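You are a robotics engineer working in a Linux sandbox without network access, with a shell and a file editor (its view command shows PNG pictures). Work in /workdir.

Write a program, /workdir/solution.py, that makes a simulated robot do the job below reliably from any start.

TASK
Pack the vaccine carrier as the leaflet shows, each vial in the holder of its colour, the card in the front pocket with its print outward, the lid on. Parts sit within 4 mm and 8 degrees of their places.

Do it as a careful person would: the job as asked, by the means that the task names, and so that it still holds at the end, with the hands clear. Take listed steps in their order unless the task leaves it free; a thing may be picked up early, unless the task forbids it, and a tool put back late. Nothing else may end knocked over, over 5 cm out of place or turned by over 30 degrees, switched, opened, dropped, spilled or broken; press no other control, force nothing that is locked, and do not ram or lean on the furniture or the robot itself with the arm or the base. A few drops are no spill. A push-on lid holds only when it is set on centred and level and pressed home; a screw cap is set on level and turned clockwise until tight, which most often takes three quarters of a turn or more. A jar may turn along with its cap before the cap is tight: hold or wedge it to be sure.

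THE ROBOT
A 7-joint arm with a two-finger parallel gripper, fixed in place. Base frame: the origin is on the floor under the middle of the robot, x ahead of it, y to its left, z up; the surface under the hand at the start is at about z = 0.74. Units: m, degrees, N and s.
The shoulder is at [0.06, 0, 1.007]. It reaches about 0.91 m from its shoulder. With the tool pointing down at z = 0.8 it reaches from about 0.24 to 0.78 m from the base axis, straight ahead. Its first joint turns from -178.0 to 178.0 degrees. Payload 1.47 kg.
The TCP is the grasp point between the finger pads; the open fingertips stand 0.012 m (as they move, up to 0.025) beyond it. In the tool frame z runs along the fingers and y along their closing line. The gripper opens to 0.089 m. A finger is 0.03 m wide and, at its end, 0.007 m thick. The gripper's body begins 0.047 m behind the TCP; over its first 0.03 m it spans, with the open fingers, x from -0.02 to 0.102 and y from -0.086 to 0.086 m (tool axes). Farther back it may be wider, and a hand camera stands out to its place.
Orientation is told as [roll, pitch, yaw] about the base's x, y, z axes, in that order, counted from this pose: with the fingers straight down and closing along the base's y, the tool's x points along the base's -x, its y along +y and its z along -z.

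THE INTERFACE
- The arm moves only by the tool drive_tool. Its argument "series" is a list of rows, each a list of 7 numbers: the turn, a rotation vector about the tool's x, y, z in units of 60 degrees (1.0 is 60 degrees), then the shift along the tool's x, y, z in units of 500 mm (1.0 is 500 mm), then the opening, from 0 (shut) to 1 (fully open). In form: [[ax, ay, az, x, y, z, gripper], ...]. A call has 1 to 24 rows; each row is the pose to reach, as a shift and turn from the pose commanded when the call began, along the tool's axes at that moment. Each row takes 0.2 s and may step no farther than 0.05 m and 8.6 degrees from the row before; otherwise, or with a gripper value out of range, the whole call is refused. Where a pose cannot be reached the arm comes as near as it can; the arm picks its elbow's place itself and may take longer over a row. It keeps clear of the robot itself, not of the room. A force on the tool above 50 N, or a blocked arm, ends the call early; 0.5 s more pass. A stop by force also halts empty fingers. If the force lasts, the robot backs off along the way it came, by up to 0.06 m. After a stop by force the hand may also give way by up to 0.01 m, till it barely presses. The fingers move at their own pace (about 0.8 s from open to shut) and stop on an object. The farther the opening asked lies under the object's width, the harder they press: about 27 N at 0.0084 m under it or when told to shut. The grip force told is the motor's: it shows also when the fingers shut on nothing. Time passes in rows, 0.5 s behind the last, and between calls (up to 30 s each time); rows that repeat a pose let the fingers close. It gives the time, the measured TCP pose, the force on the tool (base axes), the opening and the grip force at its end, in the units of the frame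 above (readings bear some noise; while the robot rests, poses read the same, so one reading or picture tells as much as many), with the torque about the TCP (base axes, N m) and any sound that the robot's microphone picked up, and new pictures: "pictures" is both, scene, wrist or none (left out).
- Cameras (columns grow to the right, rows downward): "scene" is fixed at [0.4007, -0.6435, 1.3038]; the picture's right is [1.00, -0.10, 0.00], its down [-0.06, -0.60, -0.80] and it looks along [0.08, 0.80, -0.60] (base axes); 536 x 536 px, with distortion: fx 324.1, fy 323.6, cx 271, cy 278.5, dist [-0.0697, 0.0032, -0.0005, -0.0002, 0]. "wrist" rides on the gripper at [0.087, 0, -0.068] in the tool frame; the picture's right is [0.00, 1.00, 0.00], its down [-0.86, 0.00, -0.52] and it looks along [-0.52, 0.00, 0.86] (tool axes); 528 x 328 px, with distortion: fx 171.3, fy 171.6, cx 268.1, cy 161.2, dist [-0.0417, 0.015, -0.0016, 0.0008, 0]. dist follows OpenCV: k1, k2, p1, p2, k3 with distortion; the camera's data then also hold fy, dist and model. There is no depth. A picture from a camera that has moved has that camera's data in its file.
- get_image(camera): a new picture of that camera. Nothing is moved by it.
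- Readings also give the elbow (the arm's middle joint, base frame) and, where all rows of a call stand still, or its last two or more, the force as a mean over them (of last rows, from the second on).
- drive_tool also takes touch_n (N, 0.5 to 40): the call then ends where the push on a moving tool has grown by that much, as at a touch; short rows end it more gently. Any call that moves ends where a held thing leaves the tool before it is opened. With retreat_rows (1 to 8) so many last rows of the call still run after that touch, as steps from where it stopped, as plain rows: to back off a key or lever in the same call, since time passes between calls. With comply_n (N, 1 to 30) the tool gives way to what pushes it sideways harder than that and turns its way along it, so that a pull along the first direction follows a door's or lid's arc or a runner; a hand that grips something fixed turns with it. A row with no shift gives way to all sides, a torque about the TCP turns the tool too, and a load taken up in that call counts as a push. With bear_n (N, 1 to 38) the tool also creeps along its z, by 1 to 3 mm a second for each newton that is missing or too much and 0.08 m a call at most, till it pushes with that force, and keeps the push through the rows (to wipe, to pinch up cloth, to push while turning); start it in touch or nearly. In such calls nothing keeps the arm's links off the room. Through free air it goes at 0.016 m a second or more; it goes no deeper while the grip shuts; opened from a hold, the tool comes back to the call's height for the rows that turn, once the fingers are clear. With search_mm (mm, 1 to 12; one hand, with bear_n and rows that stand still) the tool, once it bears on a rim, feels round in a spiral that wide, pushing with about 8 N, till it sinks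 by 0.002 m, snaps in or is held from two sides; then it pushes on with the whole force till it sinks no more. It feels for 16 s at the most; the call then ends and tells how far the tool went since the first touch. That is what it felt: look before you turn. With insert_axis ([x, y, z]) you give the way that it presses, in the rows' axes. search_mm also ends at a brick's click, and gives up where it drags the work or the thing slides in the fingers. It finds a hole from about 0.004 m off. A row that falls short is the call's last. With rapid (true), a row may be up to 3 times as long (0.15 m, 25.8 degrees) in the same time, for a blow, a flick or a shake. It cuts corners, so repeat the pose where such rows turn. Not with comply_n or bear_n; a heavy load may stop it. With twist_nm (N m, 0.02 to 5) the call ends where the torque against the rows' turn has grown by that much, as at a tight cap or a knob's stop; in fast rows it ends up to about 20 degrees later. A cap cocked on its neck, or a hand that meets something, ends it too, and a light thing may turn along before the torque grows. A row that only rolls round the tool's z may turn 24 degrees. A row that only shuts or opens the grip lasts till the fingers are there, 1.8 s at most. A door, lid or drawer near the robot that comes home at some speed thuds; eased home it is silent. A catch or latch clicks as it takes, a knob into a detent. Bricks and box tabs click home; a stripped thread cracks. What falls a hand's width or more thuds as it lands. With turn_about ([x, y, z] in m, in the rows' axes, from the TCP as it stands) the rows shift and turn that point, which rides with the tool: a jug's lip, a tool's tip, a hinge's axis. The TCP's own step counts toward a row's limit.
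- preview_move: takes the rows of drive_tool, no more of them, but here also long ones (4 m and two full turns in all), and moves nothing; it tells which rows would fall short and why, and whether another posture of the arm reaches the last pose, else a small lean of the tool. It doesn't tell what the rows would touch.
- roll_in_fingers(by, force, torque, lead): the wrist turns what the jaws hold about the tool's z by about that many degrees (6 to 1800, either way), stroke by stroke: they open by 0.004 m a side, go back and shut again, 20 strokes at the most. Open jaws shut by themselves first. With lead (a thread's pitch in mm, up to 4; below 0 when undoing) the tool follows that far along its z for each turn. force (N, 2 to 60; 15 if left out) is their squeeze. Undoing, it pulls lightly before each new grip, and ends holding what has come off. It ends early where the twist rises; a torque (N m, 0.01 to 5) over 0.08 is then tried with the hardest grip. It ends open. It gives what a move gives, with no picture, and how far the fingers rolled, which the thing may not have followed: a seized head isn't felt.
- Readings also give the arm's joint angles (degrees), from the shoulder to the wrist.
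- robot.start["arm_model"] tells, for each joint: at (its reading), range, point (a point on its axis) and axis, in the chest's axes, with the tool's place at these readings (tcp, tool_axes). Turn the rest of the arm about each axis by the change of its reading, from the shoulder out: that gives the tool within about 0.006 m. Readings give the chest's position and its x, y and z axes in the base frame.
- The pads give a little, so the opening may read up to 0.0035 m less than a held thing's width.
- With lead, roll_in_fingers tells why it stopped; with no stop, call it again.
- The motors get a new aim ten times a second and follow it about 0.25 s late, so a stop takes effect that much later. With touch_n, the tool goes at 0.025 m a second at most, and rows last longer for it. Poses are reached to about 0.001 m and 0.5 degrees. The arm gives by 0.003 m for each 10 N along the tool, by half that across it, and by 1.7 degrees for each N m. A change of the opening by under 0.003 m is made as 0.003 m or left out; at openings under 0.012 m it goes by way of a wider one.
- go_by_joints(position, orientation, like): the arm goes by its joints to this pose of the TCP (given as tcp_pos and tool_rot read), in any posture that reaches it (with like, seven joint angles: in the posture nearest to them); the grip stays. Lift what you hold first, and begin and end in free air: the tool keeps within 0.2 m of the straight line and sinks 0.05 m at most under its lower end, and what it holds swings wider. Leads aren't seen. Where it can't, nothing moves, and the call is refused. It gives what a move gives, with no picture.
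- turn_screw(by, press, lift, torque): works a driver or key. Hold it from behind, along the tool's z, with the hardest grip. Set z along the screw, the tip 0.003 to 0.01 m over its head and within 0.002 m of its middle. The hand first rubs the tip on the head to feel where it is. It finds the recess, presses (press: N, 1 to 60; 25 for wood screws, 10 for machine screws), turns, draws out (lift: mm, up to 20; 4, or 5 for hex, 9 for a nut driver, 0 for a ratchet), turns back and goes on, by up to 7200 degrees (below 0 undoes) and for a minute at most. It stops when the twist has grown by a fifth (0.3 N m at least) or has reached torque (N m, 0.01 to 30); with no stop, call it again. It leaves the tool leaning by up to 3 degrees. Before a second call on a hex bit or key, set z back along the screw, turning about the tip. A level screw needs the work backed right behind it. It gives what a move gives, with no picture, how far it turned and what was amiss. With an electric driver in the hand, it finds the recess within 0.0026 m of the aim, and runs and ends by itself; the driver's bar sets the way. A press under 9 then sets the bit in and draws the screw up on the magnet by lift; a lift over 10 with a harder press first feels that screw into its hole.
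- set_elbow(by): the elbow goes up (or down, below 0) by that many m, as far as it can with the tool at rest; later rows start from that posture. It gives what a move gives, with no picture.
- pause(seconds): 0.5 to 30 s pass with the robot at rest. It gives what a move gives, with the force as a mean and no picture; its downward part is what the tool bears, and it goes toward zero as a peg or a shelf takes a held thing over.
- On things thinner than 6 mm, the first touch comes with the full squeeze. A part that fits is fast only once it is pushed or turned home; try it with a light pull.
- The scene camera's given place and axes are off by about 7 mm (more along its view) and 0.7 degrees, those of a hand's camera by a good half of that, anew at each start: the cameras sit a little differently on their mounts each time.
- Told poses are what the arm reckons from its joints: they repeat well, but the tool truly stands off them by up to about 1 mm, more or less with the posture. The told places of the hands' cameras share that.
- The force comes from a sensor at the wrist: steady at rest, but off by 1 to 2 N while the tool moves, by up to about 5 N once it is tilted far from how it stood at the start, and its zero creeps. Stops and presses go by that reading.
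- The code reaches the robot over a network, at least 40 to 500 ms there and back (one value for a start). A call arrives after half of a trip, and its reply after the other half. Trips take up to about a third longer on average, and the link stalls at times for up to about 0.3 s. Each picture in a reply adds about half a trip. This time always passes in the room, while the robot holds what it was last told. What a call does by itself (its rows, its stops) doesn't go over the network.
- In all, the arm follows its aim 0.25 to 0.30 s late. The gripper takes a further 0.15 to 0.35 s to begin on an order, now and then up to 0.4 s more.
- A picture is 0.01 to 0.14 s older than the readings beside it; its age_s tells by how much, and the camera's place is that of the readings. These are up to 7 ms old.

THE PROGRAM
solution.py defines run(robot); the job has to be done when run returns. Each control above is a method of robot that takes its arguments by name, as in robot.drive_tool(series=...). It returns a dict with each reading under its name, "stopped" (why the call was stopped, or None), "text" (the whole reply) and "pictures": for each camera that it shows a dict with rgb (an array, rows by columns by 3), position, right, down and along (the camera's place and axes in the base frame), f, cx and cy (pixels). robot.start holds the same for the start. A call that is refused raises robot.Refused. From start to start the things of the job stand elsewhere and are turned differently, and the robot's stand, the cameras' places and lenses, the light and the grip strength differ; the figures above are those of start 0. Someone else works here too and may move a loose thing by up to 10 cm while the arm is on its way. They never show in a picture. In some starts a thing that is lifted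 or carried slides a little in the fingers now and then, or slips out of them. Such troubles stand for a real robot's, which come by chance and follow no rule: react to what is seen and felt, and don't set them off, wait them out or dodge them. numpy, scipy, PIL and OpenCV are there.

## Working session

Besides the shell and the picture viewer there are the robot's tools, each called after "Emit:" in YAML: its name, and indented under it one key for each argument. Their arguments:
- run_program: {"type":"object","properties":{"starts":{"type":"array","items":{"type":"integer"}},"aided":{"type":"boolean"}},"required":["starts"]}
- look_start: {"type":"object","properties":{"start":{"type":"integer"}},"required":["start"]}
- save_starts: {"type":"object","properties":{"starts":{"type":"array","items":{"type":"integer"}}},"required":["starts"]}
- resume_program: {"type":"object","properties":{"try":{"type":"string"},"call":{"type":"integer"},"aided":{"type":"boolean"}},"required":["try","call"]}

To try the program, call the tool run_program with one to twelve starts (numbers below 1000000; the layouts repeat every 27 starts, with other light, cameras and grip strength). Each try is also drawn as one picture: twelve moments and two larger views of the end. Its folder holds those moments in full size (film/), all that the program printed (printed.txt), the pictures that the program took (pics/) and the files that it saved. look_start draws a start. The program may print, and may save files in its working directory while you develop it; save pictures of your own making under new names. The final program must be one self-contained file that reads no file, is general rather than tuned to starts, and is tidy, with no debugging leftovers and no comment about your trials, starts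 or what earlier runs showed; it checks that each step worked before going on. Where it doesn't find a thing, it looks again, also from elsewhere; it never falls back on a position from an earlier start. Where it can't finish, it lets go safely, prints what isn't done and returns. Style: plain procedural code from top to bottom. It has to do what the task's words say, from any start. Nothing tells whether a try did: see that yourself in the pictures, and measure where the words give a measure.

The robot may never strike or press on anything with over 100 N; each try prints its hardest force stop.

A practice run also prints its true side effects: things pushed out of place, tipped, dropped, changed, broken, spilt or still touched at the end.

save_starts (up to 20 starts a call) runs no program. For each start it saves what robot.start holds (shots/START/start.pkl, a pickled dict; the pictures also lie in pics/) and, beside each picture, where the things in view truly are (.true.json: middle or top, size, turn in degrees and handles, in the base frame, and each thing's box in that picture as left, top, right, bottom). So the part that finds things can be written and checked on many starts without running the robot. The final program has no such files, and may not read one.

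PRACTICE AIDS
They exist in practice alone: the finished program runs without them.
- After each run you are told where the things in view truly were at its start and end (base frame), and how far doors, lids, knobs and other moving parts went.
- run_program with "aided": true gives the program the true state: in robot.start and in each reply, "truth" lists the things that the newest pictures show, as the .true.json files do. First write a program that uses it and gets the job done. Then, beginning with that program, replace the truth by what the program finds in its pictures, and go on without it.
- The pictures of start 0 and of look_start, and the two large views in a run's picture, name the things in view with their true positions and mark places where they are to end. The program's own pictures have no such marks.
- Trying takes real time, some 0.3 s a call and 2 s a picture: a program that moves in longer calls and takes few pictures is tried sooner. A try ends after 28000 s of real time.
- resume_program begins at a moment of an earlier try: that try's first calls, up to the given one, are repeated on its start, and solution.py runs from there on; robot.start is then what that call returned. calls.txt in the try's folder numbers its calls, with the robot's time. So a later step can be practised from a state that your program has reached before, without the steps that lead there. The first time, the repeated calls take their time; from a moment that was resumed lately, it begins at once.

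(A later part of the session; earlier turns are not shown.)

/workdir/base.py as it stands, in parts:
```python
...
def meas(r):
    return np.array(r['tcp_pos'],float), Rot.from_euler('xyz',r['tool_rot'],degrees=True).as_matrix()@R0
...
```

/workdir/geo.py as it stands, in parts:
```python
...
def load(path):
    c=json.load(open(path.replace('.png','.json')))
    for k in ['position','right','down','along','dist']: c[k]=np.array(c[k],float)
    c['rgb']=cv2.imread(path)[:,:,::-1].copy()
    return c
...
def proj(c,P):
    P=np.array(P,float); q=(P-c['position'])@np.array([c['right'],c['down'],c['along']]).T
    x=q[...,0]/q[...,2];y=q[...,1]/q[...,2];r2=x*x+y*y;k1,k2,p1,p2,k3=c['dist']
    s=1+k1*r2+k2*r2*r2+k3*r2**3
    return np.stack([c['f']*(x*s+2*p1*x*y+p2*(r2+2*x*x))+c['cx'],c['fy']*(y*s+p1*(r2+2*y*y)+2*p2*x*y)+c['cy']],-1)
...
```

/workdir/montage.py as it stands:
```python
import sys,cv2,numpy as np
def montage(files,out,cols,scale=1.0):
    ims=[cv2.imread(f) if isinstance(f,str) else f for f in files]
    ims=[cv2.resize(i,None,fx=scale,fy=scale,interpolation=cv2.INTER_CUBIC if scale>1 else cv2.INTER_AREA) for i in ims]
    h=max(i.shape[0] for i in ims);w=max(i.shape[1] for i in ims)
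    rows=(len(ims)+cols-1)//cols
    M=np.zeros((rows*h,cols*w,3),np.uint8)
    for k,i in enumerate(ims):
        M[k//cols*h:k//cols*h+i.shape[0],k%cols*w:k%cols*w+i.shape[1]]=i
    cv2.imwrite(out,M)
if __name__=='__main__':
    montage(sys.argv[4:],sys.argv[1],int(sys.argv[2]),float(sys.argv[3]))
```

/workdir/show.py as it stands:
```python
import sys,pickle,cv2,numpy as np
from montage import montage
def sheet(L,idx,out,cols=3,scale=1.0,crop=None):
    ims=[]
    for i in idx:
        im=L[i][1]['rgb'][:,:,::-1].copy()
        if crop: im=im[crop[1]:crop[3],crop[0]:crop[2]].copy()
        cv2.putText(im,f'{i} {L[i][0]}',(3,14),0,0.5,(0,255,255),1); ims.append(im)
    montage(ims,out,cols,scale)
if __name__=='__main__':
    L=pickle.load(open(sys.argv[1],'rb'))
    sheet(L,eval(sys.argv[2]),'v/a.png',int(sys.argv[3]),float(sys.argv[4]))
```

View /workdir/v/b.png

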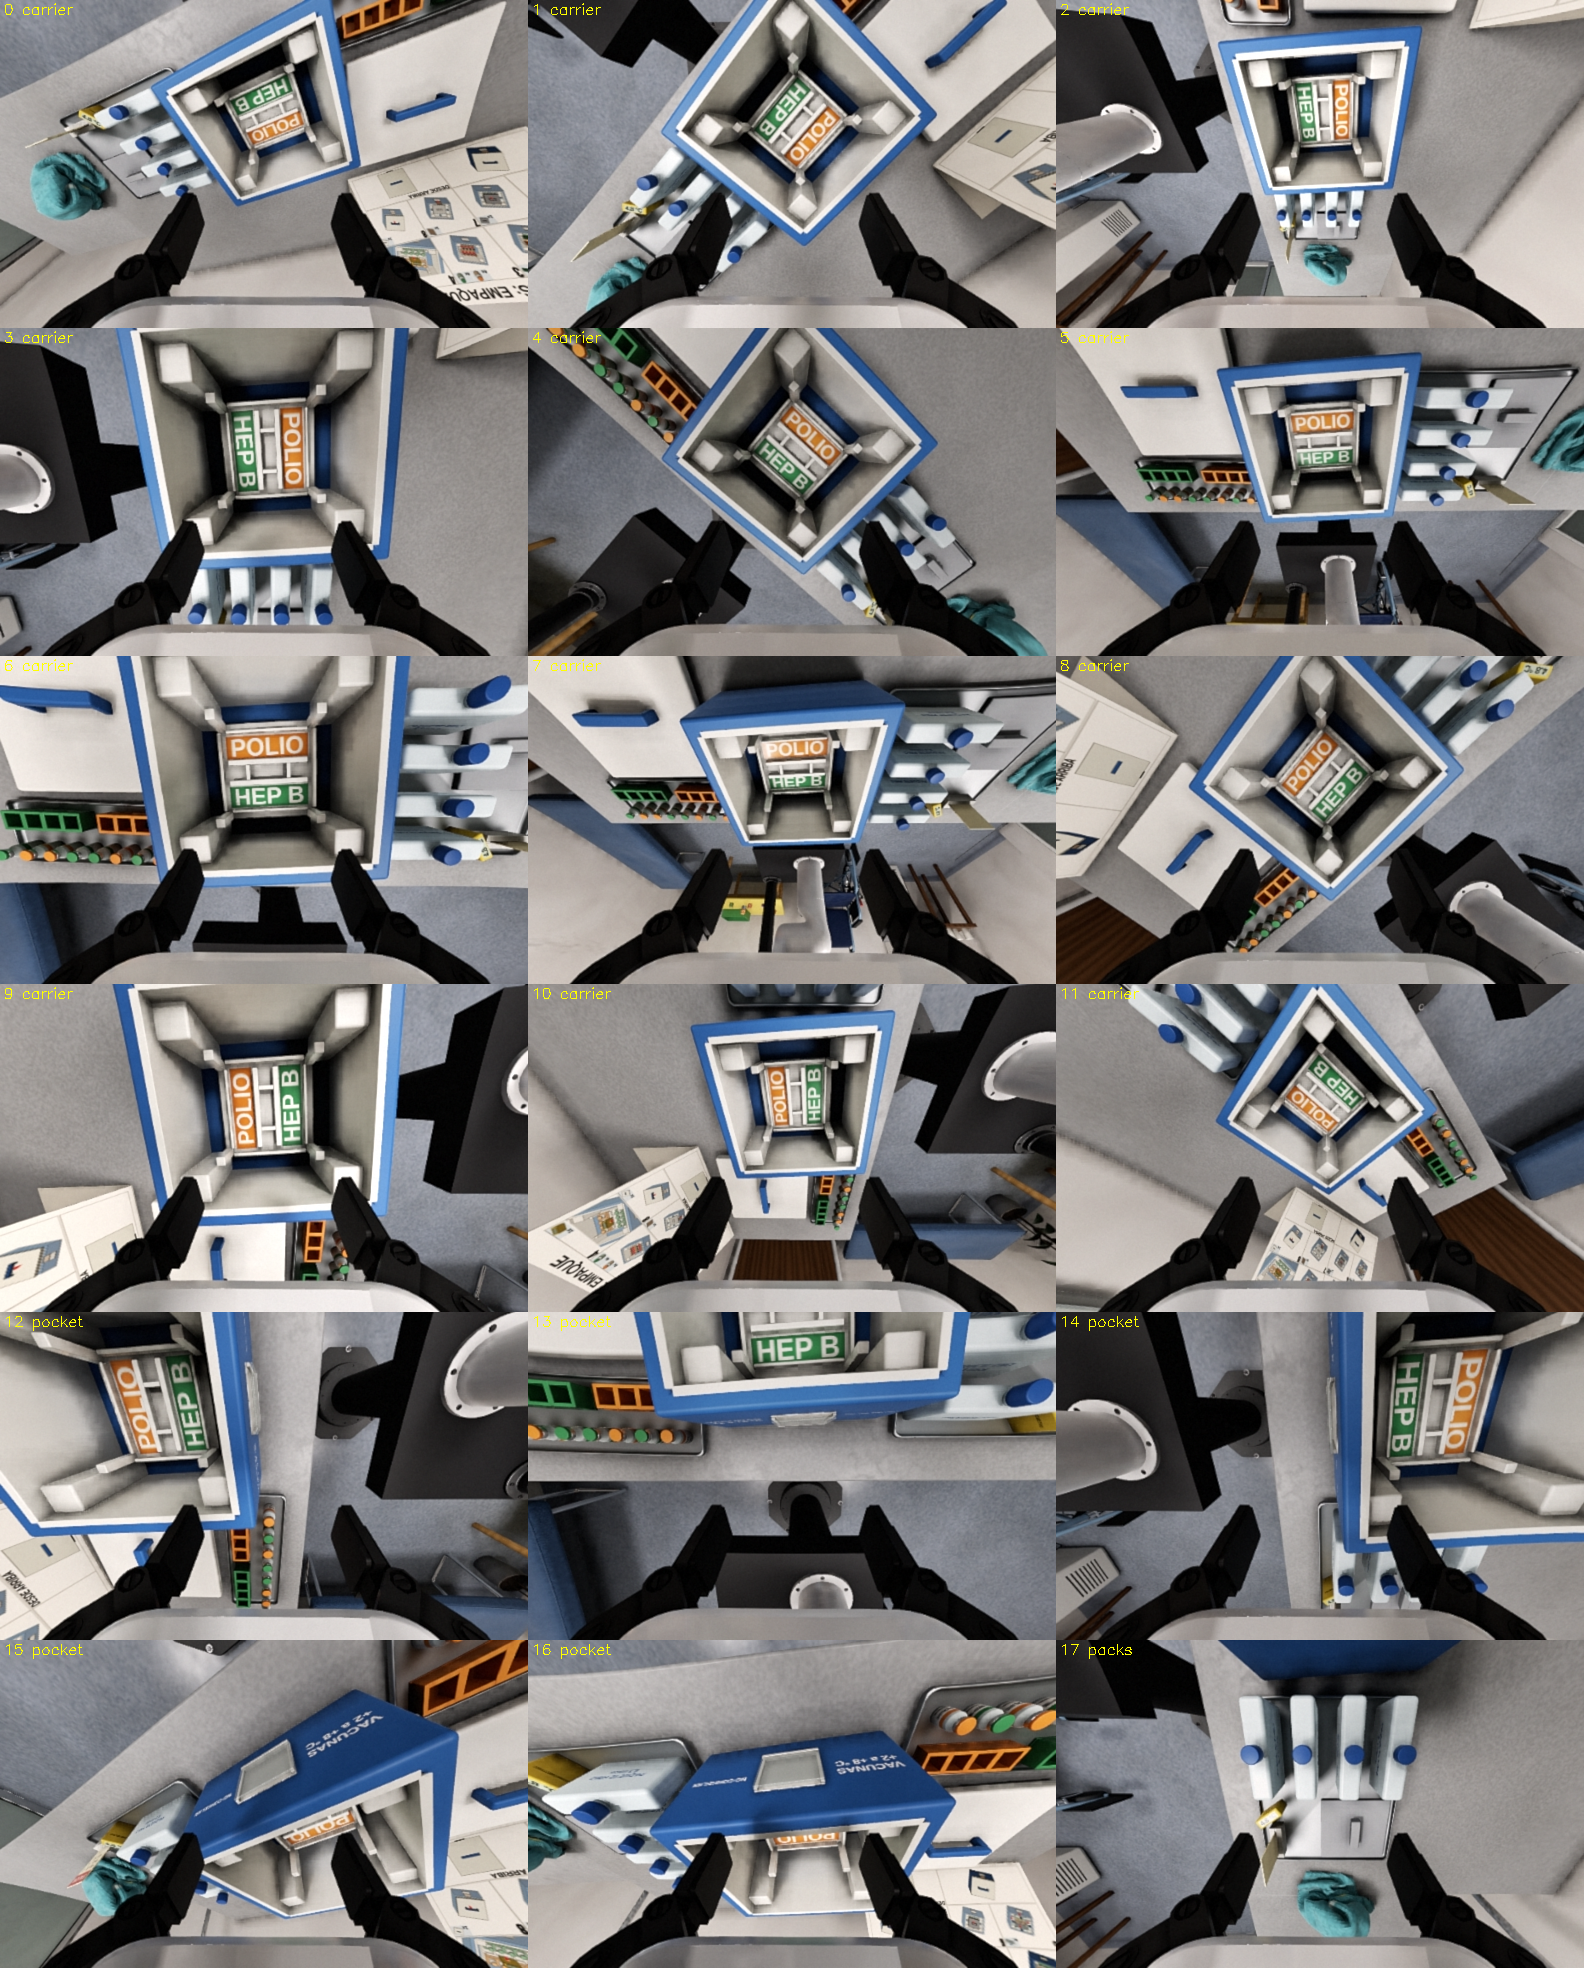

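View /workdir/v/a.png

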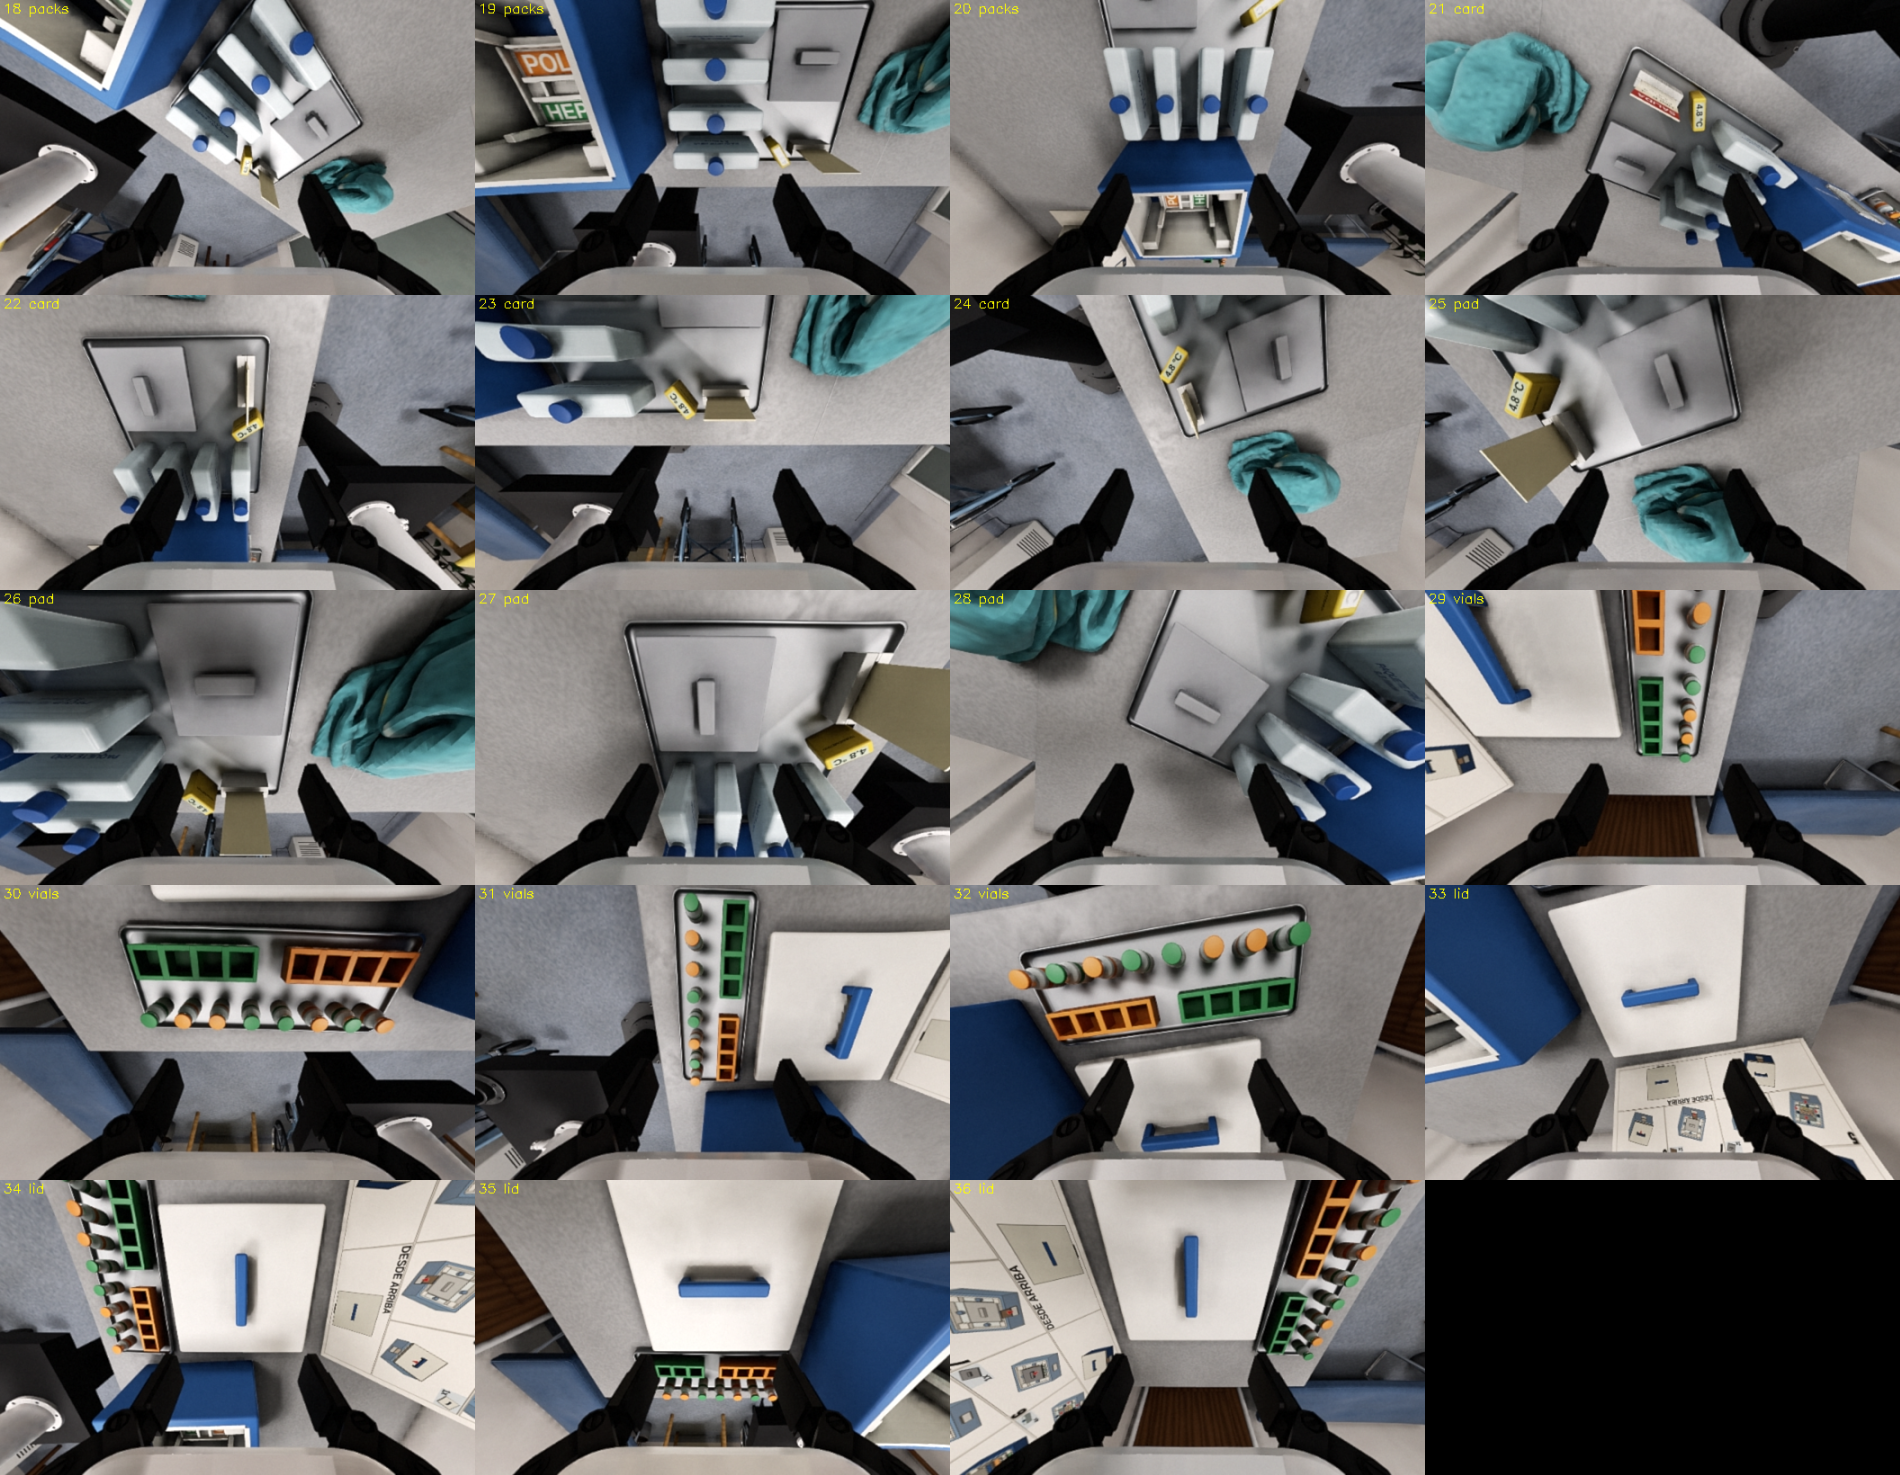

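```bash
cd /workdir; python3 - <<'E'
import pickle
from show import *
L=pickle.load(open('runs/007_start2/log.pkl','rb'))
ims=[L[3][1]['rgb'][0:250,120:420,::-1],L[12][1]['rgb'][0:250,0:300,::-1],L[14][1]['rgb'][0:250,228:528,::-1],L[16][1]['rgb'][50:300,110:410,::-1]]
montage(ims,'v/a.png',2,3)
E
```

```text
(no output)
```

View /workdir/v/a.png

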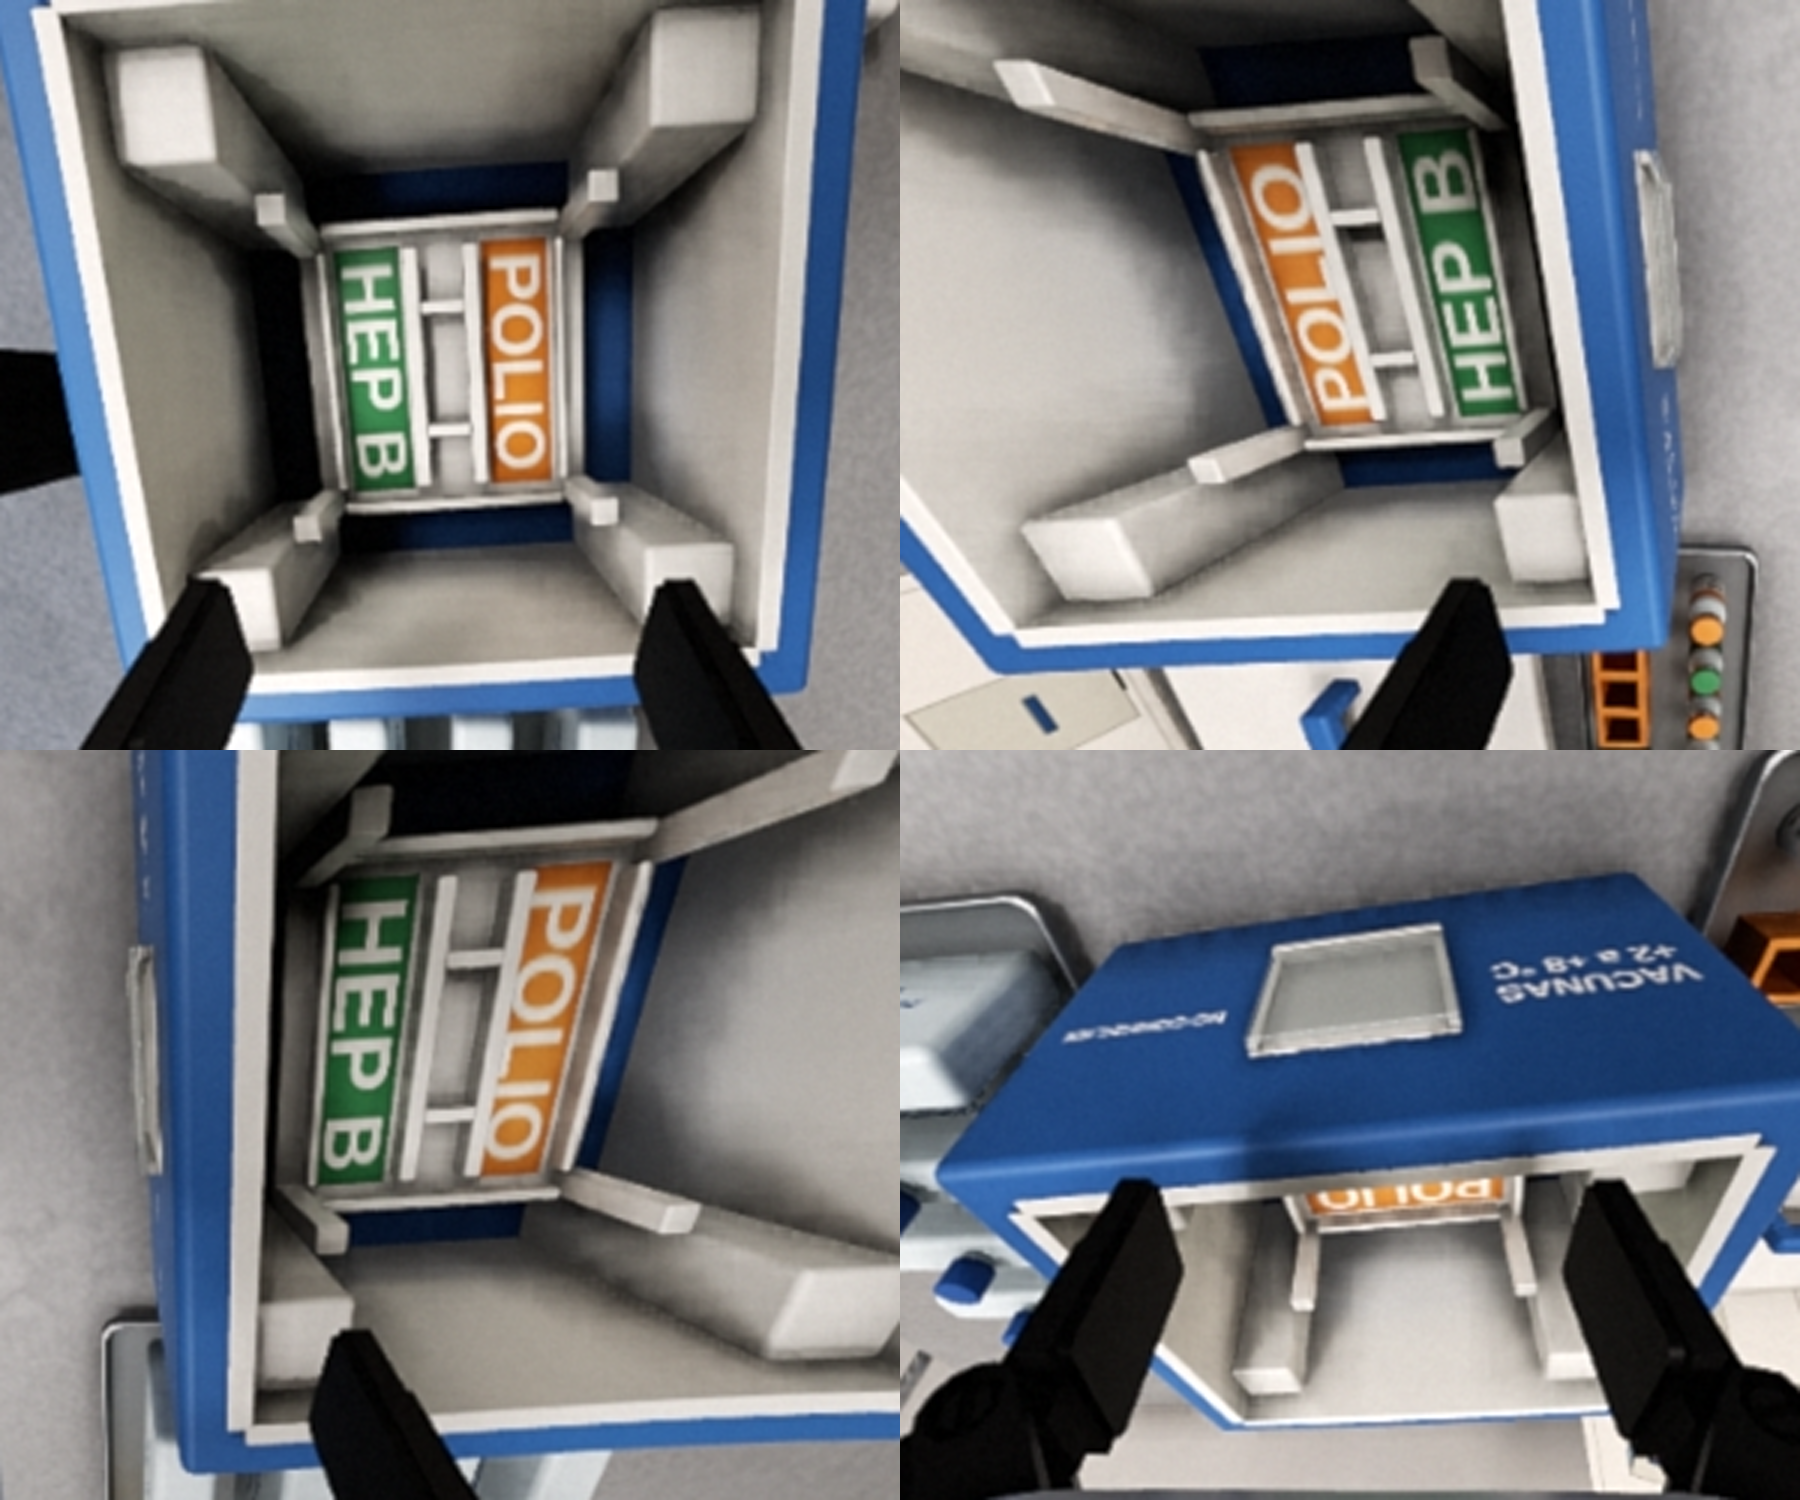

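```bash
cd /workdir; cat > meas.py <<'E'
import pickle,cv2,numpy as np
from scipy.spatial.transform import Rotation as Rot
from scipy.optimize import least_squares
from montage import montage
import geo
def cam(c,he):
    A=np.array([c['right'],c['down'],c['along']]).T
    B=A@Rot.from_rotvec(he[:3]).as_matrix()
    d=dict(c); d['position']=c['position']+A@he[3:6]; d['right'],d['down'],d['along']=B.T
    return d
def rz(a): return Rot.from_euler('z',a,degrees=True).as_matrix()
def openmask():
    m=np.zeros((328,528),np.uint8)
    cv2.fillPoly(m,[np.array([[30,328],[110,250],[178,186],[200,186],[212,220],[185,285],[350,285],[325,220],[338,186],[360,186],[430,250],[510,328]])],1)
    return m
MASK=openmask()
def chan(c,w):
    k=('ch',tuple(w))
    if k not in c: c[k]=c['rgb'].astype(np.float32)@np.array(w,np.float32)
    return c[k]
def search(c0,c,X,T,Sd,w,rng,thr=6):
    p=geo.proj(c,X);t=geo.proj(c,X+1e-4*T)-p;t/=np.linalg.norm(t,axis=1,keepdims=True)
    n=np.stack([-t[:,1],t[:,0]],1);s=geo.proj(c,X+1e-4*Sd)-p
    n*=np.sign((n*s).sum(1))[:,None]
    u=np.arange(-rng-1,rng+1.01,0.25)
    im=chan(c0,w);pr=0
    for k in(-1,0,1):
        q=(p[:,None]+u[None,:,None]*n[:,None]+k*t[:,None]).astype(np.float32)
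        pr=pr+cv2.remap(im,q[...,0],q[...,1],cv2.INTER_CUBIC,borderMode=cv2.BORDER_REPLICATE)/3
    g=pr[:,4:]-pr[:,:-4];u=u[2:-2]
    i=np.argmax(g[:,1:-1]*np.exp(-0.5*(u[1:-1]/rng)**2),1)+1;r=np.arange(len(i))
    for _ in range(2):
        i=np.clip(i+(g[r,i+1]>g[r,i])-1*(g[r,i-1]>g[r,i]),1,len(u)-2)
    a,b,d=g[r,i-1],g[r,i],g[r,i+1]
    off=u[i]+0.25*np.clip(0.5*(a-d)/np.minimum(a-2*b+d,-1e-6),-1,1)
    q=p+off[:,None]*n
    dep=(X-c['position'])@c['along']
    ok=(b>thr)&(b>=a)&(b>=d)&(dep>0.03)&(p[:,0]>3)&(p[:,0]<524)&(p[:,1]>3)&(p[:,1]<324)&(np.linalg.norm(X-c['position'],axis=1)<2.2*dep)
    ok&=MASK[np.clip(p[:,1],0,327).astype(int),np.clip(p[:,0],0,527).astype(int)]==0
    return q,n,ok
def line(a,b,side,w,n=12,face=None,bias=None):
    a=np.array(a,float);b=np.array(b,float);t=(np.arange(n)+.5)/n
    return dict(X=a+t[:,None]*(b-a),T=np.tile((b-a)/np.linalg.norm(b-a),(n,1)),S=np.tile(np.array(side,float),(n,1)),w=w,face=face,bias=bias)
def ring(c,r,w,sign=-1,n=24,bias=None):
    a=np.arange(n)*2*np.pi/n;o=np.stack([np.cos(a),np.sin(a),0*a],1)
    return dict(X=np.array(c)+r*o,T=np.stack([-np.sin(a),np.cos(a),0*a],1),S=sign*o,w=w,face=None,bias=bias)
HE=['rx','ry','rz','tx','ty','tz']
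def fit(model,P,free,cams,rngs=(5,3,2,1.5),verbose=True):
    P=dict(P)
    def world(P):
        R=rz(P['yaw']);o=np.array([P['x'],P['y'],P['z']])
        return [dict(e,X=e['X']@R.T+o,T=e['T']@R.T,S=e['S']@R.T,face=None if e['face'] is None else np.array(e['face'],float).reshape(-1,3)@R.T) for e in model(P)]
    for rng in rngs:
        E=world(P);he=np.array([P[k] for k in HE]);obs=[]
        for c0 in cams:
            c=cam(c0,he);Q=[];N=[];O=[]
            for e in E:
                q,n,ok=search(c0,c,e['X'],e['T'],e['S'],e['w'],rng)
                if e['face'] is not None:
                    v=c['position']-e['X'];v/=np.linalg.norm(v,axis=1,keepdims=True)
                    ok&=((v@e['face'].T)>0.02).all(1)
                Q.append(q);N.append(n);O.append(ok)
            obs.append((np.vstack(Q),np.vstack(N),np.hstack(O)))
        def res(x):
            PP=dict(P);PP.update(zip(free,x));E=world(PP);X=np.vstack([e['X'] for e in E]);he=np.array([PP[k] for k in HE])
            B=np.hstack([np.full(len(e['X']),PP[e['bias']] if e['bias'] else 0.) for e in E])
            return np.hstack([((geo.proj(cam(c0,he),X[ok])-q[ok])*n[ok]).sum(1)+B[ok] for c0,(q,n,ok) in zip(cams,obs)]+[(x-x0)*1.0])
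        x0=np.array([P[k] for k in free])
        r=least_squares(res,x0,loss='cauchy',f_scale=max(0.3,rng/5),x_scale='jac',diff_step=None)
        P.update(zip(free,r.x))
    if verbose:
        sd=np.sqrt(np.diag(np.linalg.pinv(r.jac.T@r.jac)))*0.3
        print('n',len(r.fun),'mad',np.median(abs(r.fun)).round(3),' '.join(f'{k}={P[k]:.4f}({s*1000:.1f})' for k,s in zip(free,sd)))
    return P,obs,world(P)
def draw(c0,P,E,sc=3,crop=None,obs=None):
    c=cam(c0,np.array([P[k] for k in HE]));im=cv2.resize(c0['rgb'][:,:,::-1].copy(),None,fx=sc,fy=sc,interpolation=cv2.INTER_CUBIC)
    X=np.vstack([e['X'] for e in E])
    for k,p in enumerate(geo.proj(c,X)):
        if np.abs(p).max()<2000: cv2.circle(im,tuple(((p+.5)*sc*8-4).astype(int)),10,(0,0,255) if obs is None or obs[2][k] else (255,0,255),-1,cv2.LINE_AA,3)
    if crop: im=im[crop[1]*sc:crop[3]*sc,crop[0]*sc:crop[2]*sc]
    return im
def rot4(es):
    out=[]
    for k in range(4):
        R=rz(90*k)
        out+=[dict(e,X=e['X']@R.T,T=e['T']@R.T,S=e['S']@R.T,face=None if e['face'] is None else np.array(e['face'],float).reshape(-1,3)@R.T) for e in es]
    return out
def rot2(es):
    R=rz(180)
    return es+[dict(e,X=e['X']@R.T,T=e['T']@R.T,S=e['S']@R.T,face=None if e['face'] is None else np.array(e['face'],float).reshape(-1,3)@R.T) for e in es]
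Y=(.3,.59,.11);RED=(1,0,0);BLU=(0,0,1)
L=pickle.load(open('/workdir/runs/007_start2/log.pkl','rb'));C=[l[1] for l in L]
E
cat > m1.py <<'E'
from meas import *
def model(P):
    a=P['a'];b=P['b'];h=P['h'];f=P['f'];l=P['l']
    E=rot4([line([a,-.1,h],[a,.1,h],[-1,0,0],RED,20,bias='bw')])
    for s,w,k in((-1,RED,'g'),(1,BLU,'o')):
        i,o=P['li'],P['lo']
        E+=[line([s*i,-.055,f],[s*i,.055,f],[-s,0,0],w,10,face=[[s*.9,0,.2]],bias='bl'),line([s*o,-.055,f],[s*o,.055,f],[s,0,0],w,10,face=[[-s*.9,0,.2]],bias='bl')]
        for t in(-1,1): E+=[line([s*.024,t*l,f],[s*.046,t*l,f],[0,t,0],w,5,bias='bl')]
    return E
P=dict(x=.5275,y=.049,z=.74,yaw=3,a=.114,b=.105,h=.148,f=.022,l=.062,li=.019,lo=.051,bw=0,bl=0,**{k:0. for k in HE})
cams=C[:12]
P,o,E=fit(model,P,['x','y','yaw','a']+HE,cams,rngs=(8,6,4))
P,o,E=fit(model,P,['x','y','yaw','a','f','l','li','lo','h']+HE,cams,rngs=(4,3,2,1.5))
P,o,E=fit(model,P,['x','y','yaw','a','f','l','li','lo','h','bw','bl']+HE,cams,rngs=(2,1.5))
pickle.dump(P,open('P.pkl','wb'))
montage([draw(C[i],P,E,2,(100,0,440,260),o[i]) for i in (1,3,6,10)],'v/a.png',2)
E
python3 m1.py
```

```text
n 1496 mad 0.268 x=0.5274(0.0) y=0.0496(0.0) yaw=3.0687(129.6) a=0.1099(0.1) rx=-0.0000(0.5) ry=-0.0062(0.8) rz=0.0049(2.2) tx=0.0019(0.1) ty=0.0025(0.1) tz=-0.0001(0.2)
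n 1487 mad 0.124 x=0.5273(0.0) y=0.0496(0.0) yaw=3.3837(139.3) a=0.1105(0.1) f=0.0434(0.3) l=0.0601(0.1) li=0.0198(0.1) lo=0.0522(0.1) h=0.1478(0.1) rx=-0.0053(0.5) ry=-0.0034(0.9) rz=0.0002(2.3) tx=0.0015(0.1) ty=0.0013(0.1) tz=-0.0014(0.3)
n 1488 mad 0.119 x=0.5273(0.0) y=0.0496(0.0) yaw=3.3818(136.0) a=0.1098(0.3) f=0.0439(0.3) l=0.0601(0.3) li=0.0194(0.2) lo=0.0522(0.3) h=0.1473(0.2) bw=-0.3431(111.4) bl=-0.1740(130.2) rx=-0.0060(0.6) ry=-0.0033(0.9) rz=0.0003(2.3) tx=0.0015(0.1) ty=0.0010(0.2) tz=-0.0005(0.4)
```

View /workdir/v/a.png

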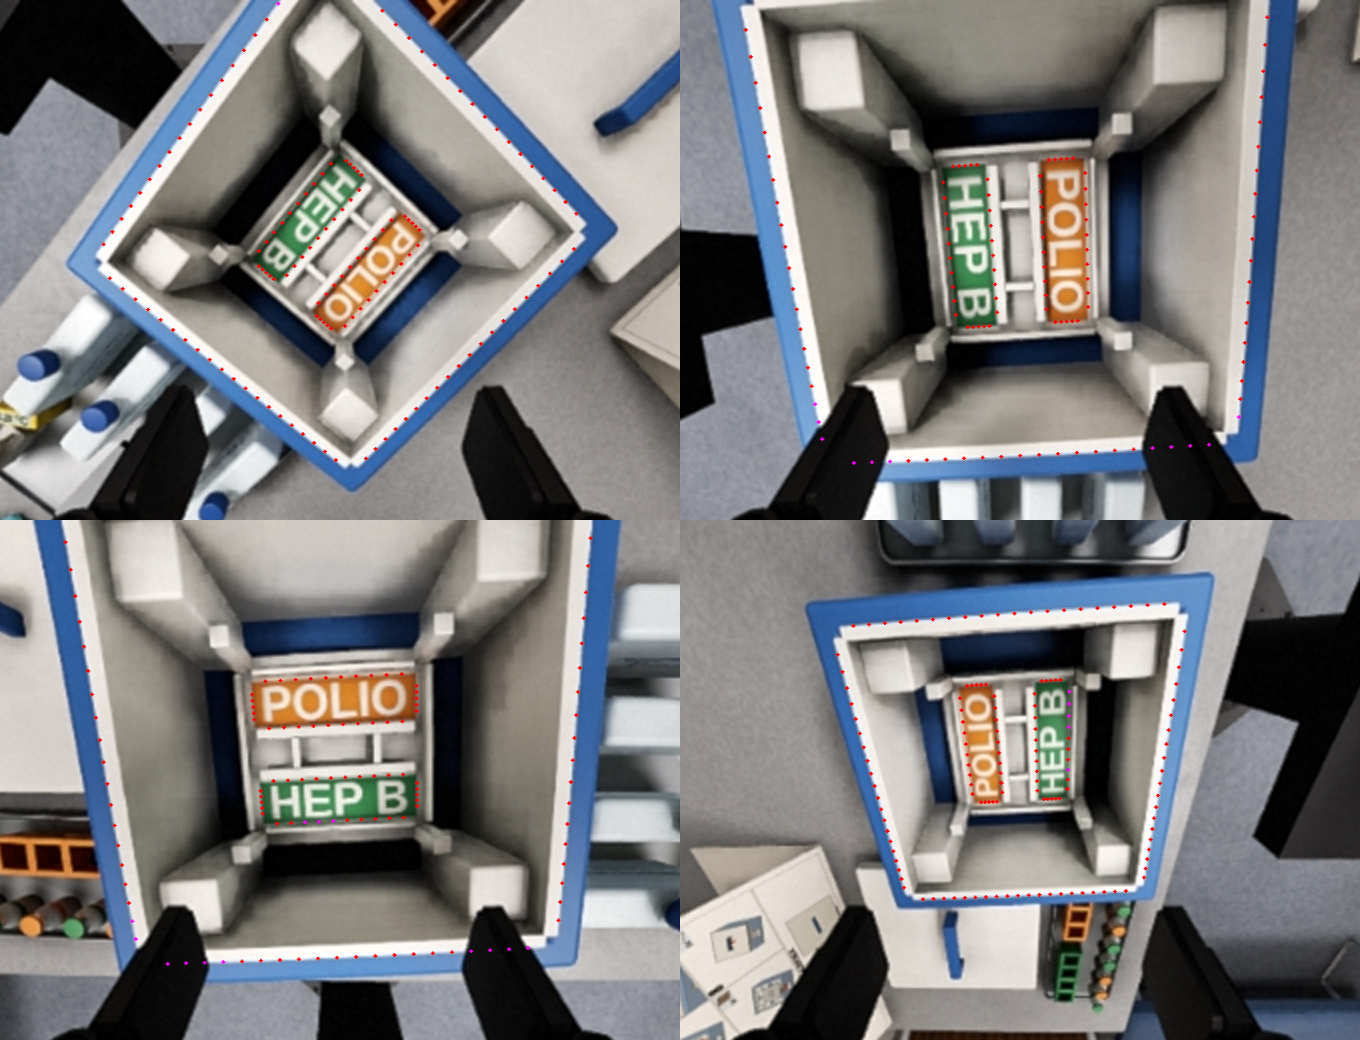

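```bash
cd /workdir; cat > m2.py <<'E'
from meas import *
P=pickle.load(open('P.pkl','rb'))
he=np.array([P[k] for k in HE])
def loc(p): return rz(P['yaw']).T@(p-[P['x'],P['y'],P['z']])
def T(*obs):
    off={3:(120,0,0,0),12:(0,0,900,0),14:(228,0,0,750),16:(110,50,900,750)}
    o=[(cam(C[i],he),[(x-off[i][2]+.5)/3-.5+off[i][0],(y-off[i][3]+.5)/3-.5+off[i][1]]) for i,x,y in obs]
    p=geo.tri(o)
    return loc(p).round(4),[np.linalg.norm(geo.proj(c,p)-q).round(1) for c,q in o]
print('post +x,-y centre',T((3,603,511),(14,682,1216),(12,1028,83),(16,1303,1303)))
print('post -x,-y centre',T((3,308,527),(14,331,1240),(12,1428,57)))
print('post +x,+y centre',T((3,602,185),(12,1207,469),(16,1523,1287)))
print('block +x +y inner corner',T((3,651,127),(12,1117,517)))
print('block +x -y inner corner',T((3,643,546),(14,806,1268)))
print('block -x +y inner corner',T((3,215,163),(12,1494,498)))
print('rail c +x end +y',T((3,470,244),(12,1373-73,143+275-275)),T((3,470,244),(14,526,874),(12,1380,416)))
print('rail c -x end +y',T((3,408,249),(14,449,877),(12,1438,414)))
print('cross +y',T((3,443,307),(14,476,959),(12,1395,359)))
print('cross -y',T((3,450,430),(14,450,1115),(12,1354,217)))
print('outer rail +x end +y',T((3,558,238),(14,644,866),(12,1296,422)))
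print('outer rail -x end +y',T((3,322,254),(14,336,882),(12,1524,408)))
print('outer rail +y end +x',T((3,557,214),(14,657,825),(12,1307,443)))
print('slot floor +y,+x',T((3,568,162),(12,1340,487)))
print('slot floor -y,+x',T((14,520,1237),(12,1199,48)))
print('pocket top -y',T((16,1249,1053),(14,150,1172),(12,1648,153)))
print('pocket top +y',T((16,1460,1030),(14,140,948),(12,1665,365)))
def model(P):
    h=P['h']
    E=rot4([line([P['b'],-.095,h],[P['b'],.095,h],[1,0,0],Y,20,face=[[1,0,0]])])
    E+=rot4([line([P['b2'],-.095,h],[P['b2'],.095,h],[1,0,0],Y,20,face=[[-1,0,0]])])
    E+=rot4([line([P['o'],-.1,h-.003],[P['o'],.1,h-.003],[1,0,0],(1,0,-1),20)])
    bi,bh=P['bi'],P['bh']
    E+=rot4([line([bi,.075,bh],[bi,.098,bh],[1,0,0],Y,5),line([.075,bi,bh],[.098,bi,bh],[0,1,0],Y,5)])
    pi,po,ph=P['pi'],P['po'],P['ph']
    E+=rot4([line([pi,pi+.002,ph],[pi,po-.002,ph],[1,0,0],Y,2),line([pi+.002,pi,ph],[po-.002,pi,ph],[0,1,0],Y,2),line([po,pi+.002,ph],[po,po-.002,ph],[-1,0,0],Y,2),line([pi+.002,po,ph],[po-.002,po,ph],[0,-1,0],Y,2)])
    E+=rot4([line([P['sw'],-.05,P['sf']],[P['sw'],.05,P['sf']],[1,0,0],RED,10,face=[[-1,0,0]])])
    E+=rot4([line([P['ro'],-.05,P['rh']],[P['ro'],.05,P['rh']],[-1,0,0],RED,10,face=[[-1,0,0]])])
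    E+=rot4([line([P['ri'],-.05,P['rh']],[P['ri'],.05,P['rh']],[1,0,0],RED,10)])
    E+=rot2([line([P['ci'],-.055,P['ch']],[P['ci'],.055,P['ch']],[1,0,0],Y,10),line([P['co'],-.055,P['ch']],[P['co'],.055,P['ch']],[-1,0,0],Y,10)])
    E+=rot2([line([-.007,P['ti'],P['ch']],[.007,P['ti'],P['ch']],[0,1,0],Y,4),line([-.007,P['to'],P['ch']],[.007,P['to'],P['ch']],[0,-1,0],Y,4)])
    return E
N=dict(b=.103,b2=.103,o=.125,bi=.07,bh=.118,pi=.057,po=.067,ph=.1,sw=.103,sf=.02,ro=.068,ri=.063,rh=.052,ci=.011,co=.017,ch=.052,ti=.027,to=.032)
P.update(N)
P,o,E=fit(model,P,list(N),C[:15],rngs=(3,2,1.5,1.5))
montage([draw(C[i],P,E,3,cr,o[i]) for i,cr in ((3,(120,0,420,250)),(14,(228,0,528,250)))],'v/a.png',2)
E
python3 m2.py
```

```text
post +x,-y centre (array([ 0.0633, -0.0633,  0.0982]), [np.float64(0.4), np.float64(1.5), np.float64(0.9), np.float64(0.3)])
post -x,-y centre (array([-0.0632, -0.0636,  0.0989]), [np.float64(0.4), np.float64(0.4), np.float64(0.4)])
post +x,+y centre (array([0.0635, 0.0633, 0.0975]), [np.float64(0.6), np.float64(0.4), np.float64(0.5)])
block +x +y inner corner (array([0.0699, 0.0698, 0.1295]), [np.float64(0.1), np.float64(0.1)])
block +x -y inner corner (array([ 0.0676, -0.0682,  0.1325]), [np.float64(0.2), np.float64(0.2)])
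block -x +y inner corner (array([-0.0696,  0.068 ,  0.1327]), [np.float64(1.1), np.float64(0.9)])
rail c +x end +y (array([-0.0174, -0.0012,  0.1497]), [np.float64(50.0), np.float64(54.8)]) (array([0.0144, 0.0558, 0.0538]), [np.float64(0.4), np.float64(0.2), np.float64(0.3)])
rail c -x end +y (array([-0.0146,  0.0558,  0.0552]), [np.float64(0.1), np.float64(0.4), np.float64(0.3)])
cross +y (array([0.0001, 0.0291, 0.0542]), [np.float64(0.2), np.float64(0.7), np.float64(0.8)])
cross -y (array([ 0.    , -0.0292,  0.0552]), [np.float64(0.3), np.float64(0.1), np.float64(0.5)])
outer rail +x end +y (array([0.0552, 0.0555, 0.0552]), [np.float64(0.5), np.float64(0.8), np.float64(0.2)])
outer rail -x end +y (array([-0.0552,  0.0563,  0.0541]), [np.float64(0.1), np.float64(0.8), np.float64(0.6)])
outer rail +y end +x (array([0.0552, 0.0666, 0.0545]), [np.float64(0.2), np.float64(1.0), np.float64(0.6)])
slot floor +y,+x (array([0.0673, 0.0991, 0.027 ]), [np.float64(0.3), np.float64(0.2)])
slot floor -y,+x (array([ 0.0452, -0.089 ,  0.0507]), [np.float64(0.6), np.float64(0.6)])
pocket top -y (array([-0.1288, -0.0309,  0.1133]), [np.float64(0.1), np.float64(0.4), np.float64(0.5)])
pocket top +y (array([-0.1288,  0.0317,  0.114 ]), [np.float64(0.8), np.float64(0.8), np.float64(0.3)])
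n 4875 mad 0.174 b=0.1024(0.1) b2=0.1022(0.0) o=0.1240(0.0) bi=0.0687(0.0) bh=0.1321(0.1) pi=0.0578(0.1) po=0.0692(0.0) ph=0.0989(0.1) sw=0.1023(0.1) sf=0.0202(0.2) ro=0.0696(0.1) ri=0.0647(0.1) rh=0.0535(0.2) ci=0.0109(0.0) co=0.0180(0.1) ch=0.0543(0.1) ti=0.0265(0.1) to=0.0320(0.1)
```

View /workdir/v/a.png

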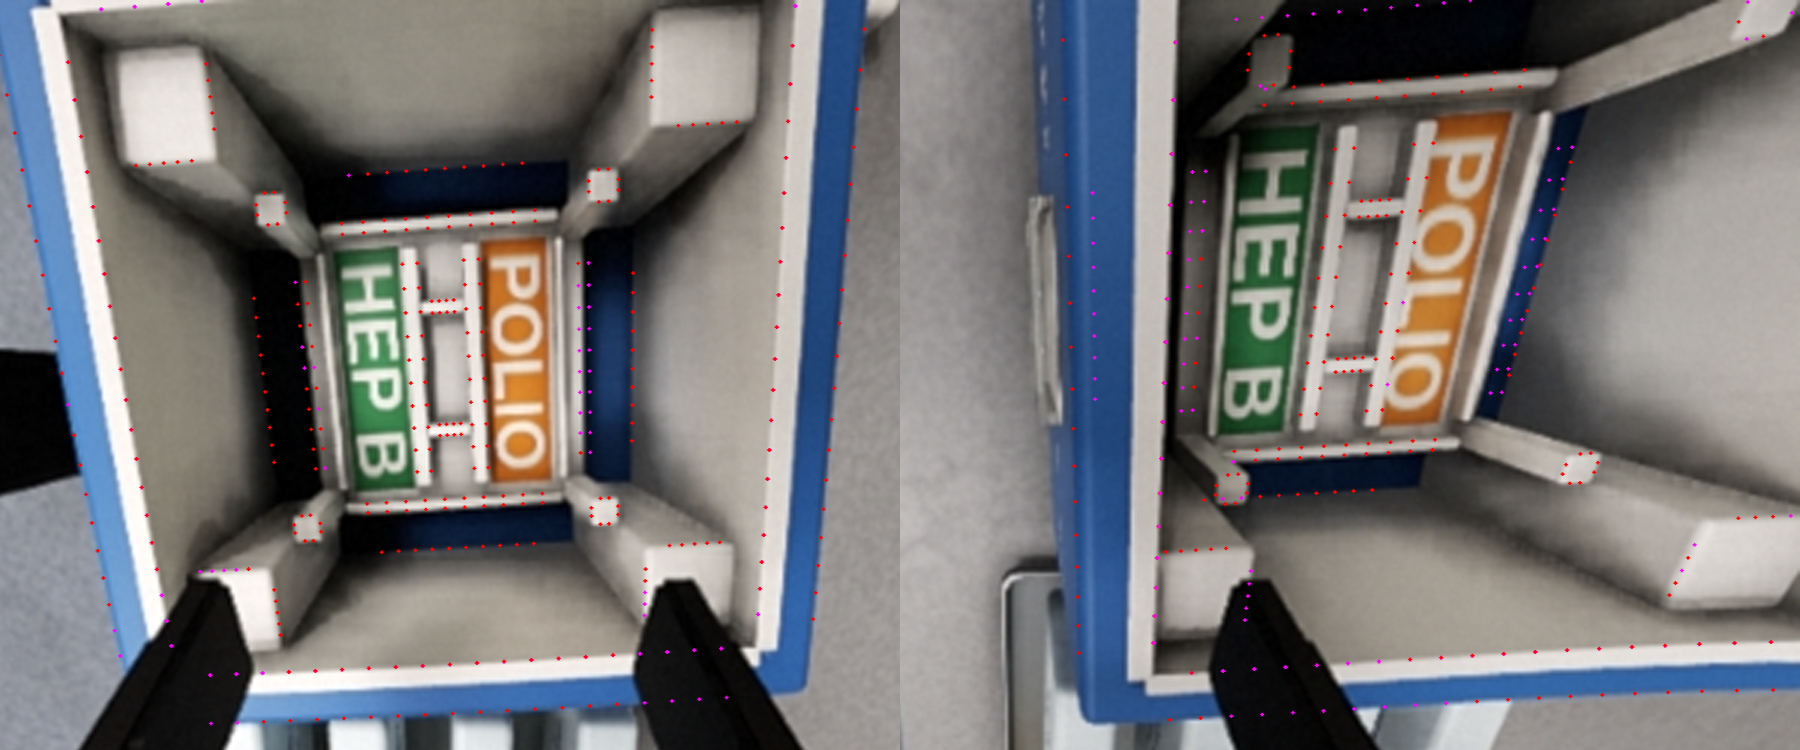

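```bash
cd /workdir
python3 - <<'E'
from meas import *
def cr(i,x,y,w=176,h=132): return C[i]['rgb'][y:y+h,x:x+w,::-1]
ims=[cr(32,60,60),cr(30,120,50),cr(31,190,0),cr(19,170,40),cr(26,170,40),cr(27,170,50),cr(21,180,50),cr(22,200,40),cr(25,50,80),cr(34,170,50),cr(35,190,60),cr(31,330,90)]
montage(ims,'v/a.png',3,3.5)
E
```

```text
(no output)
```

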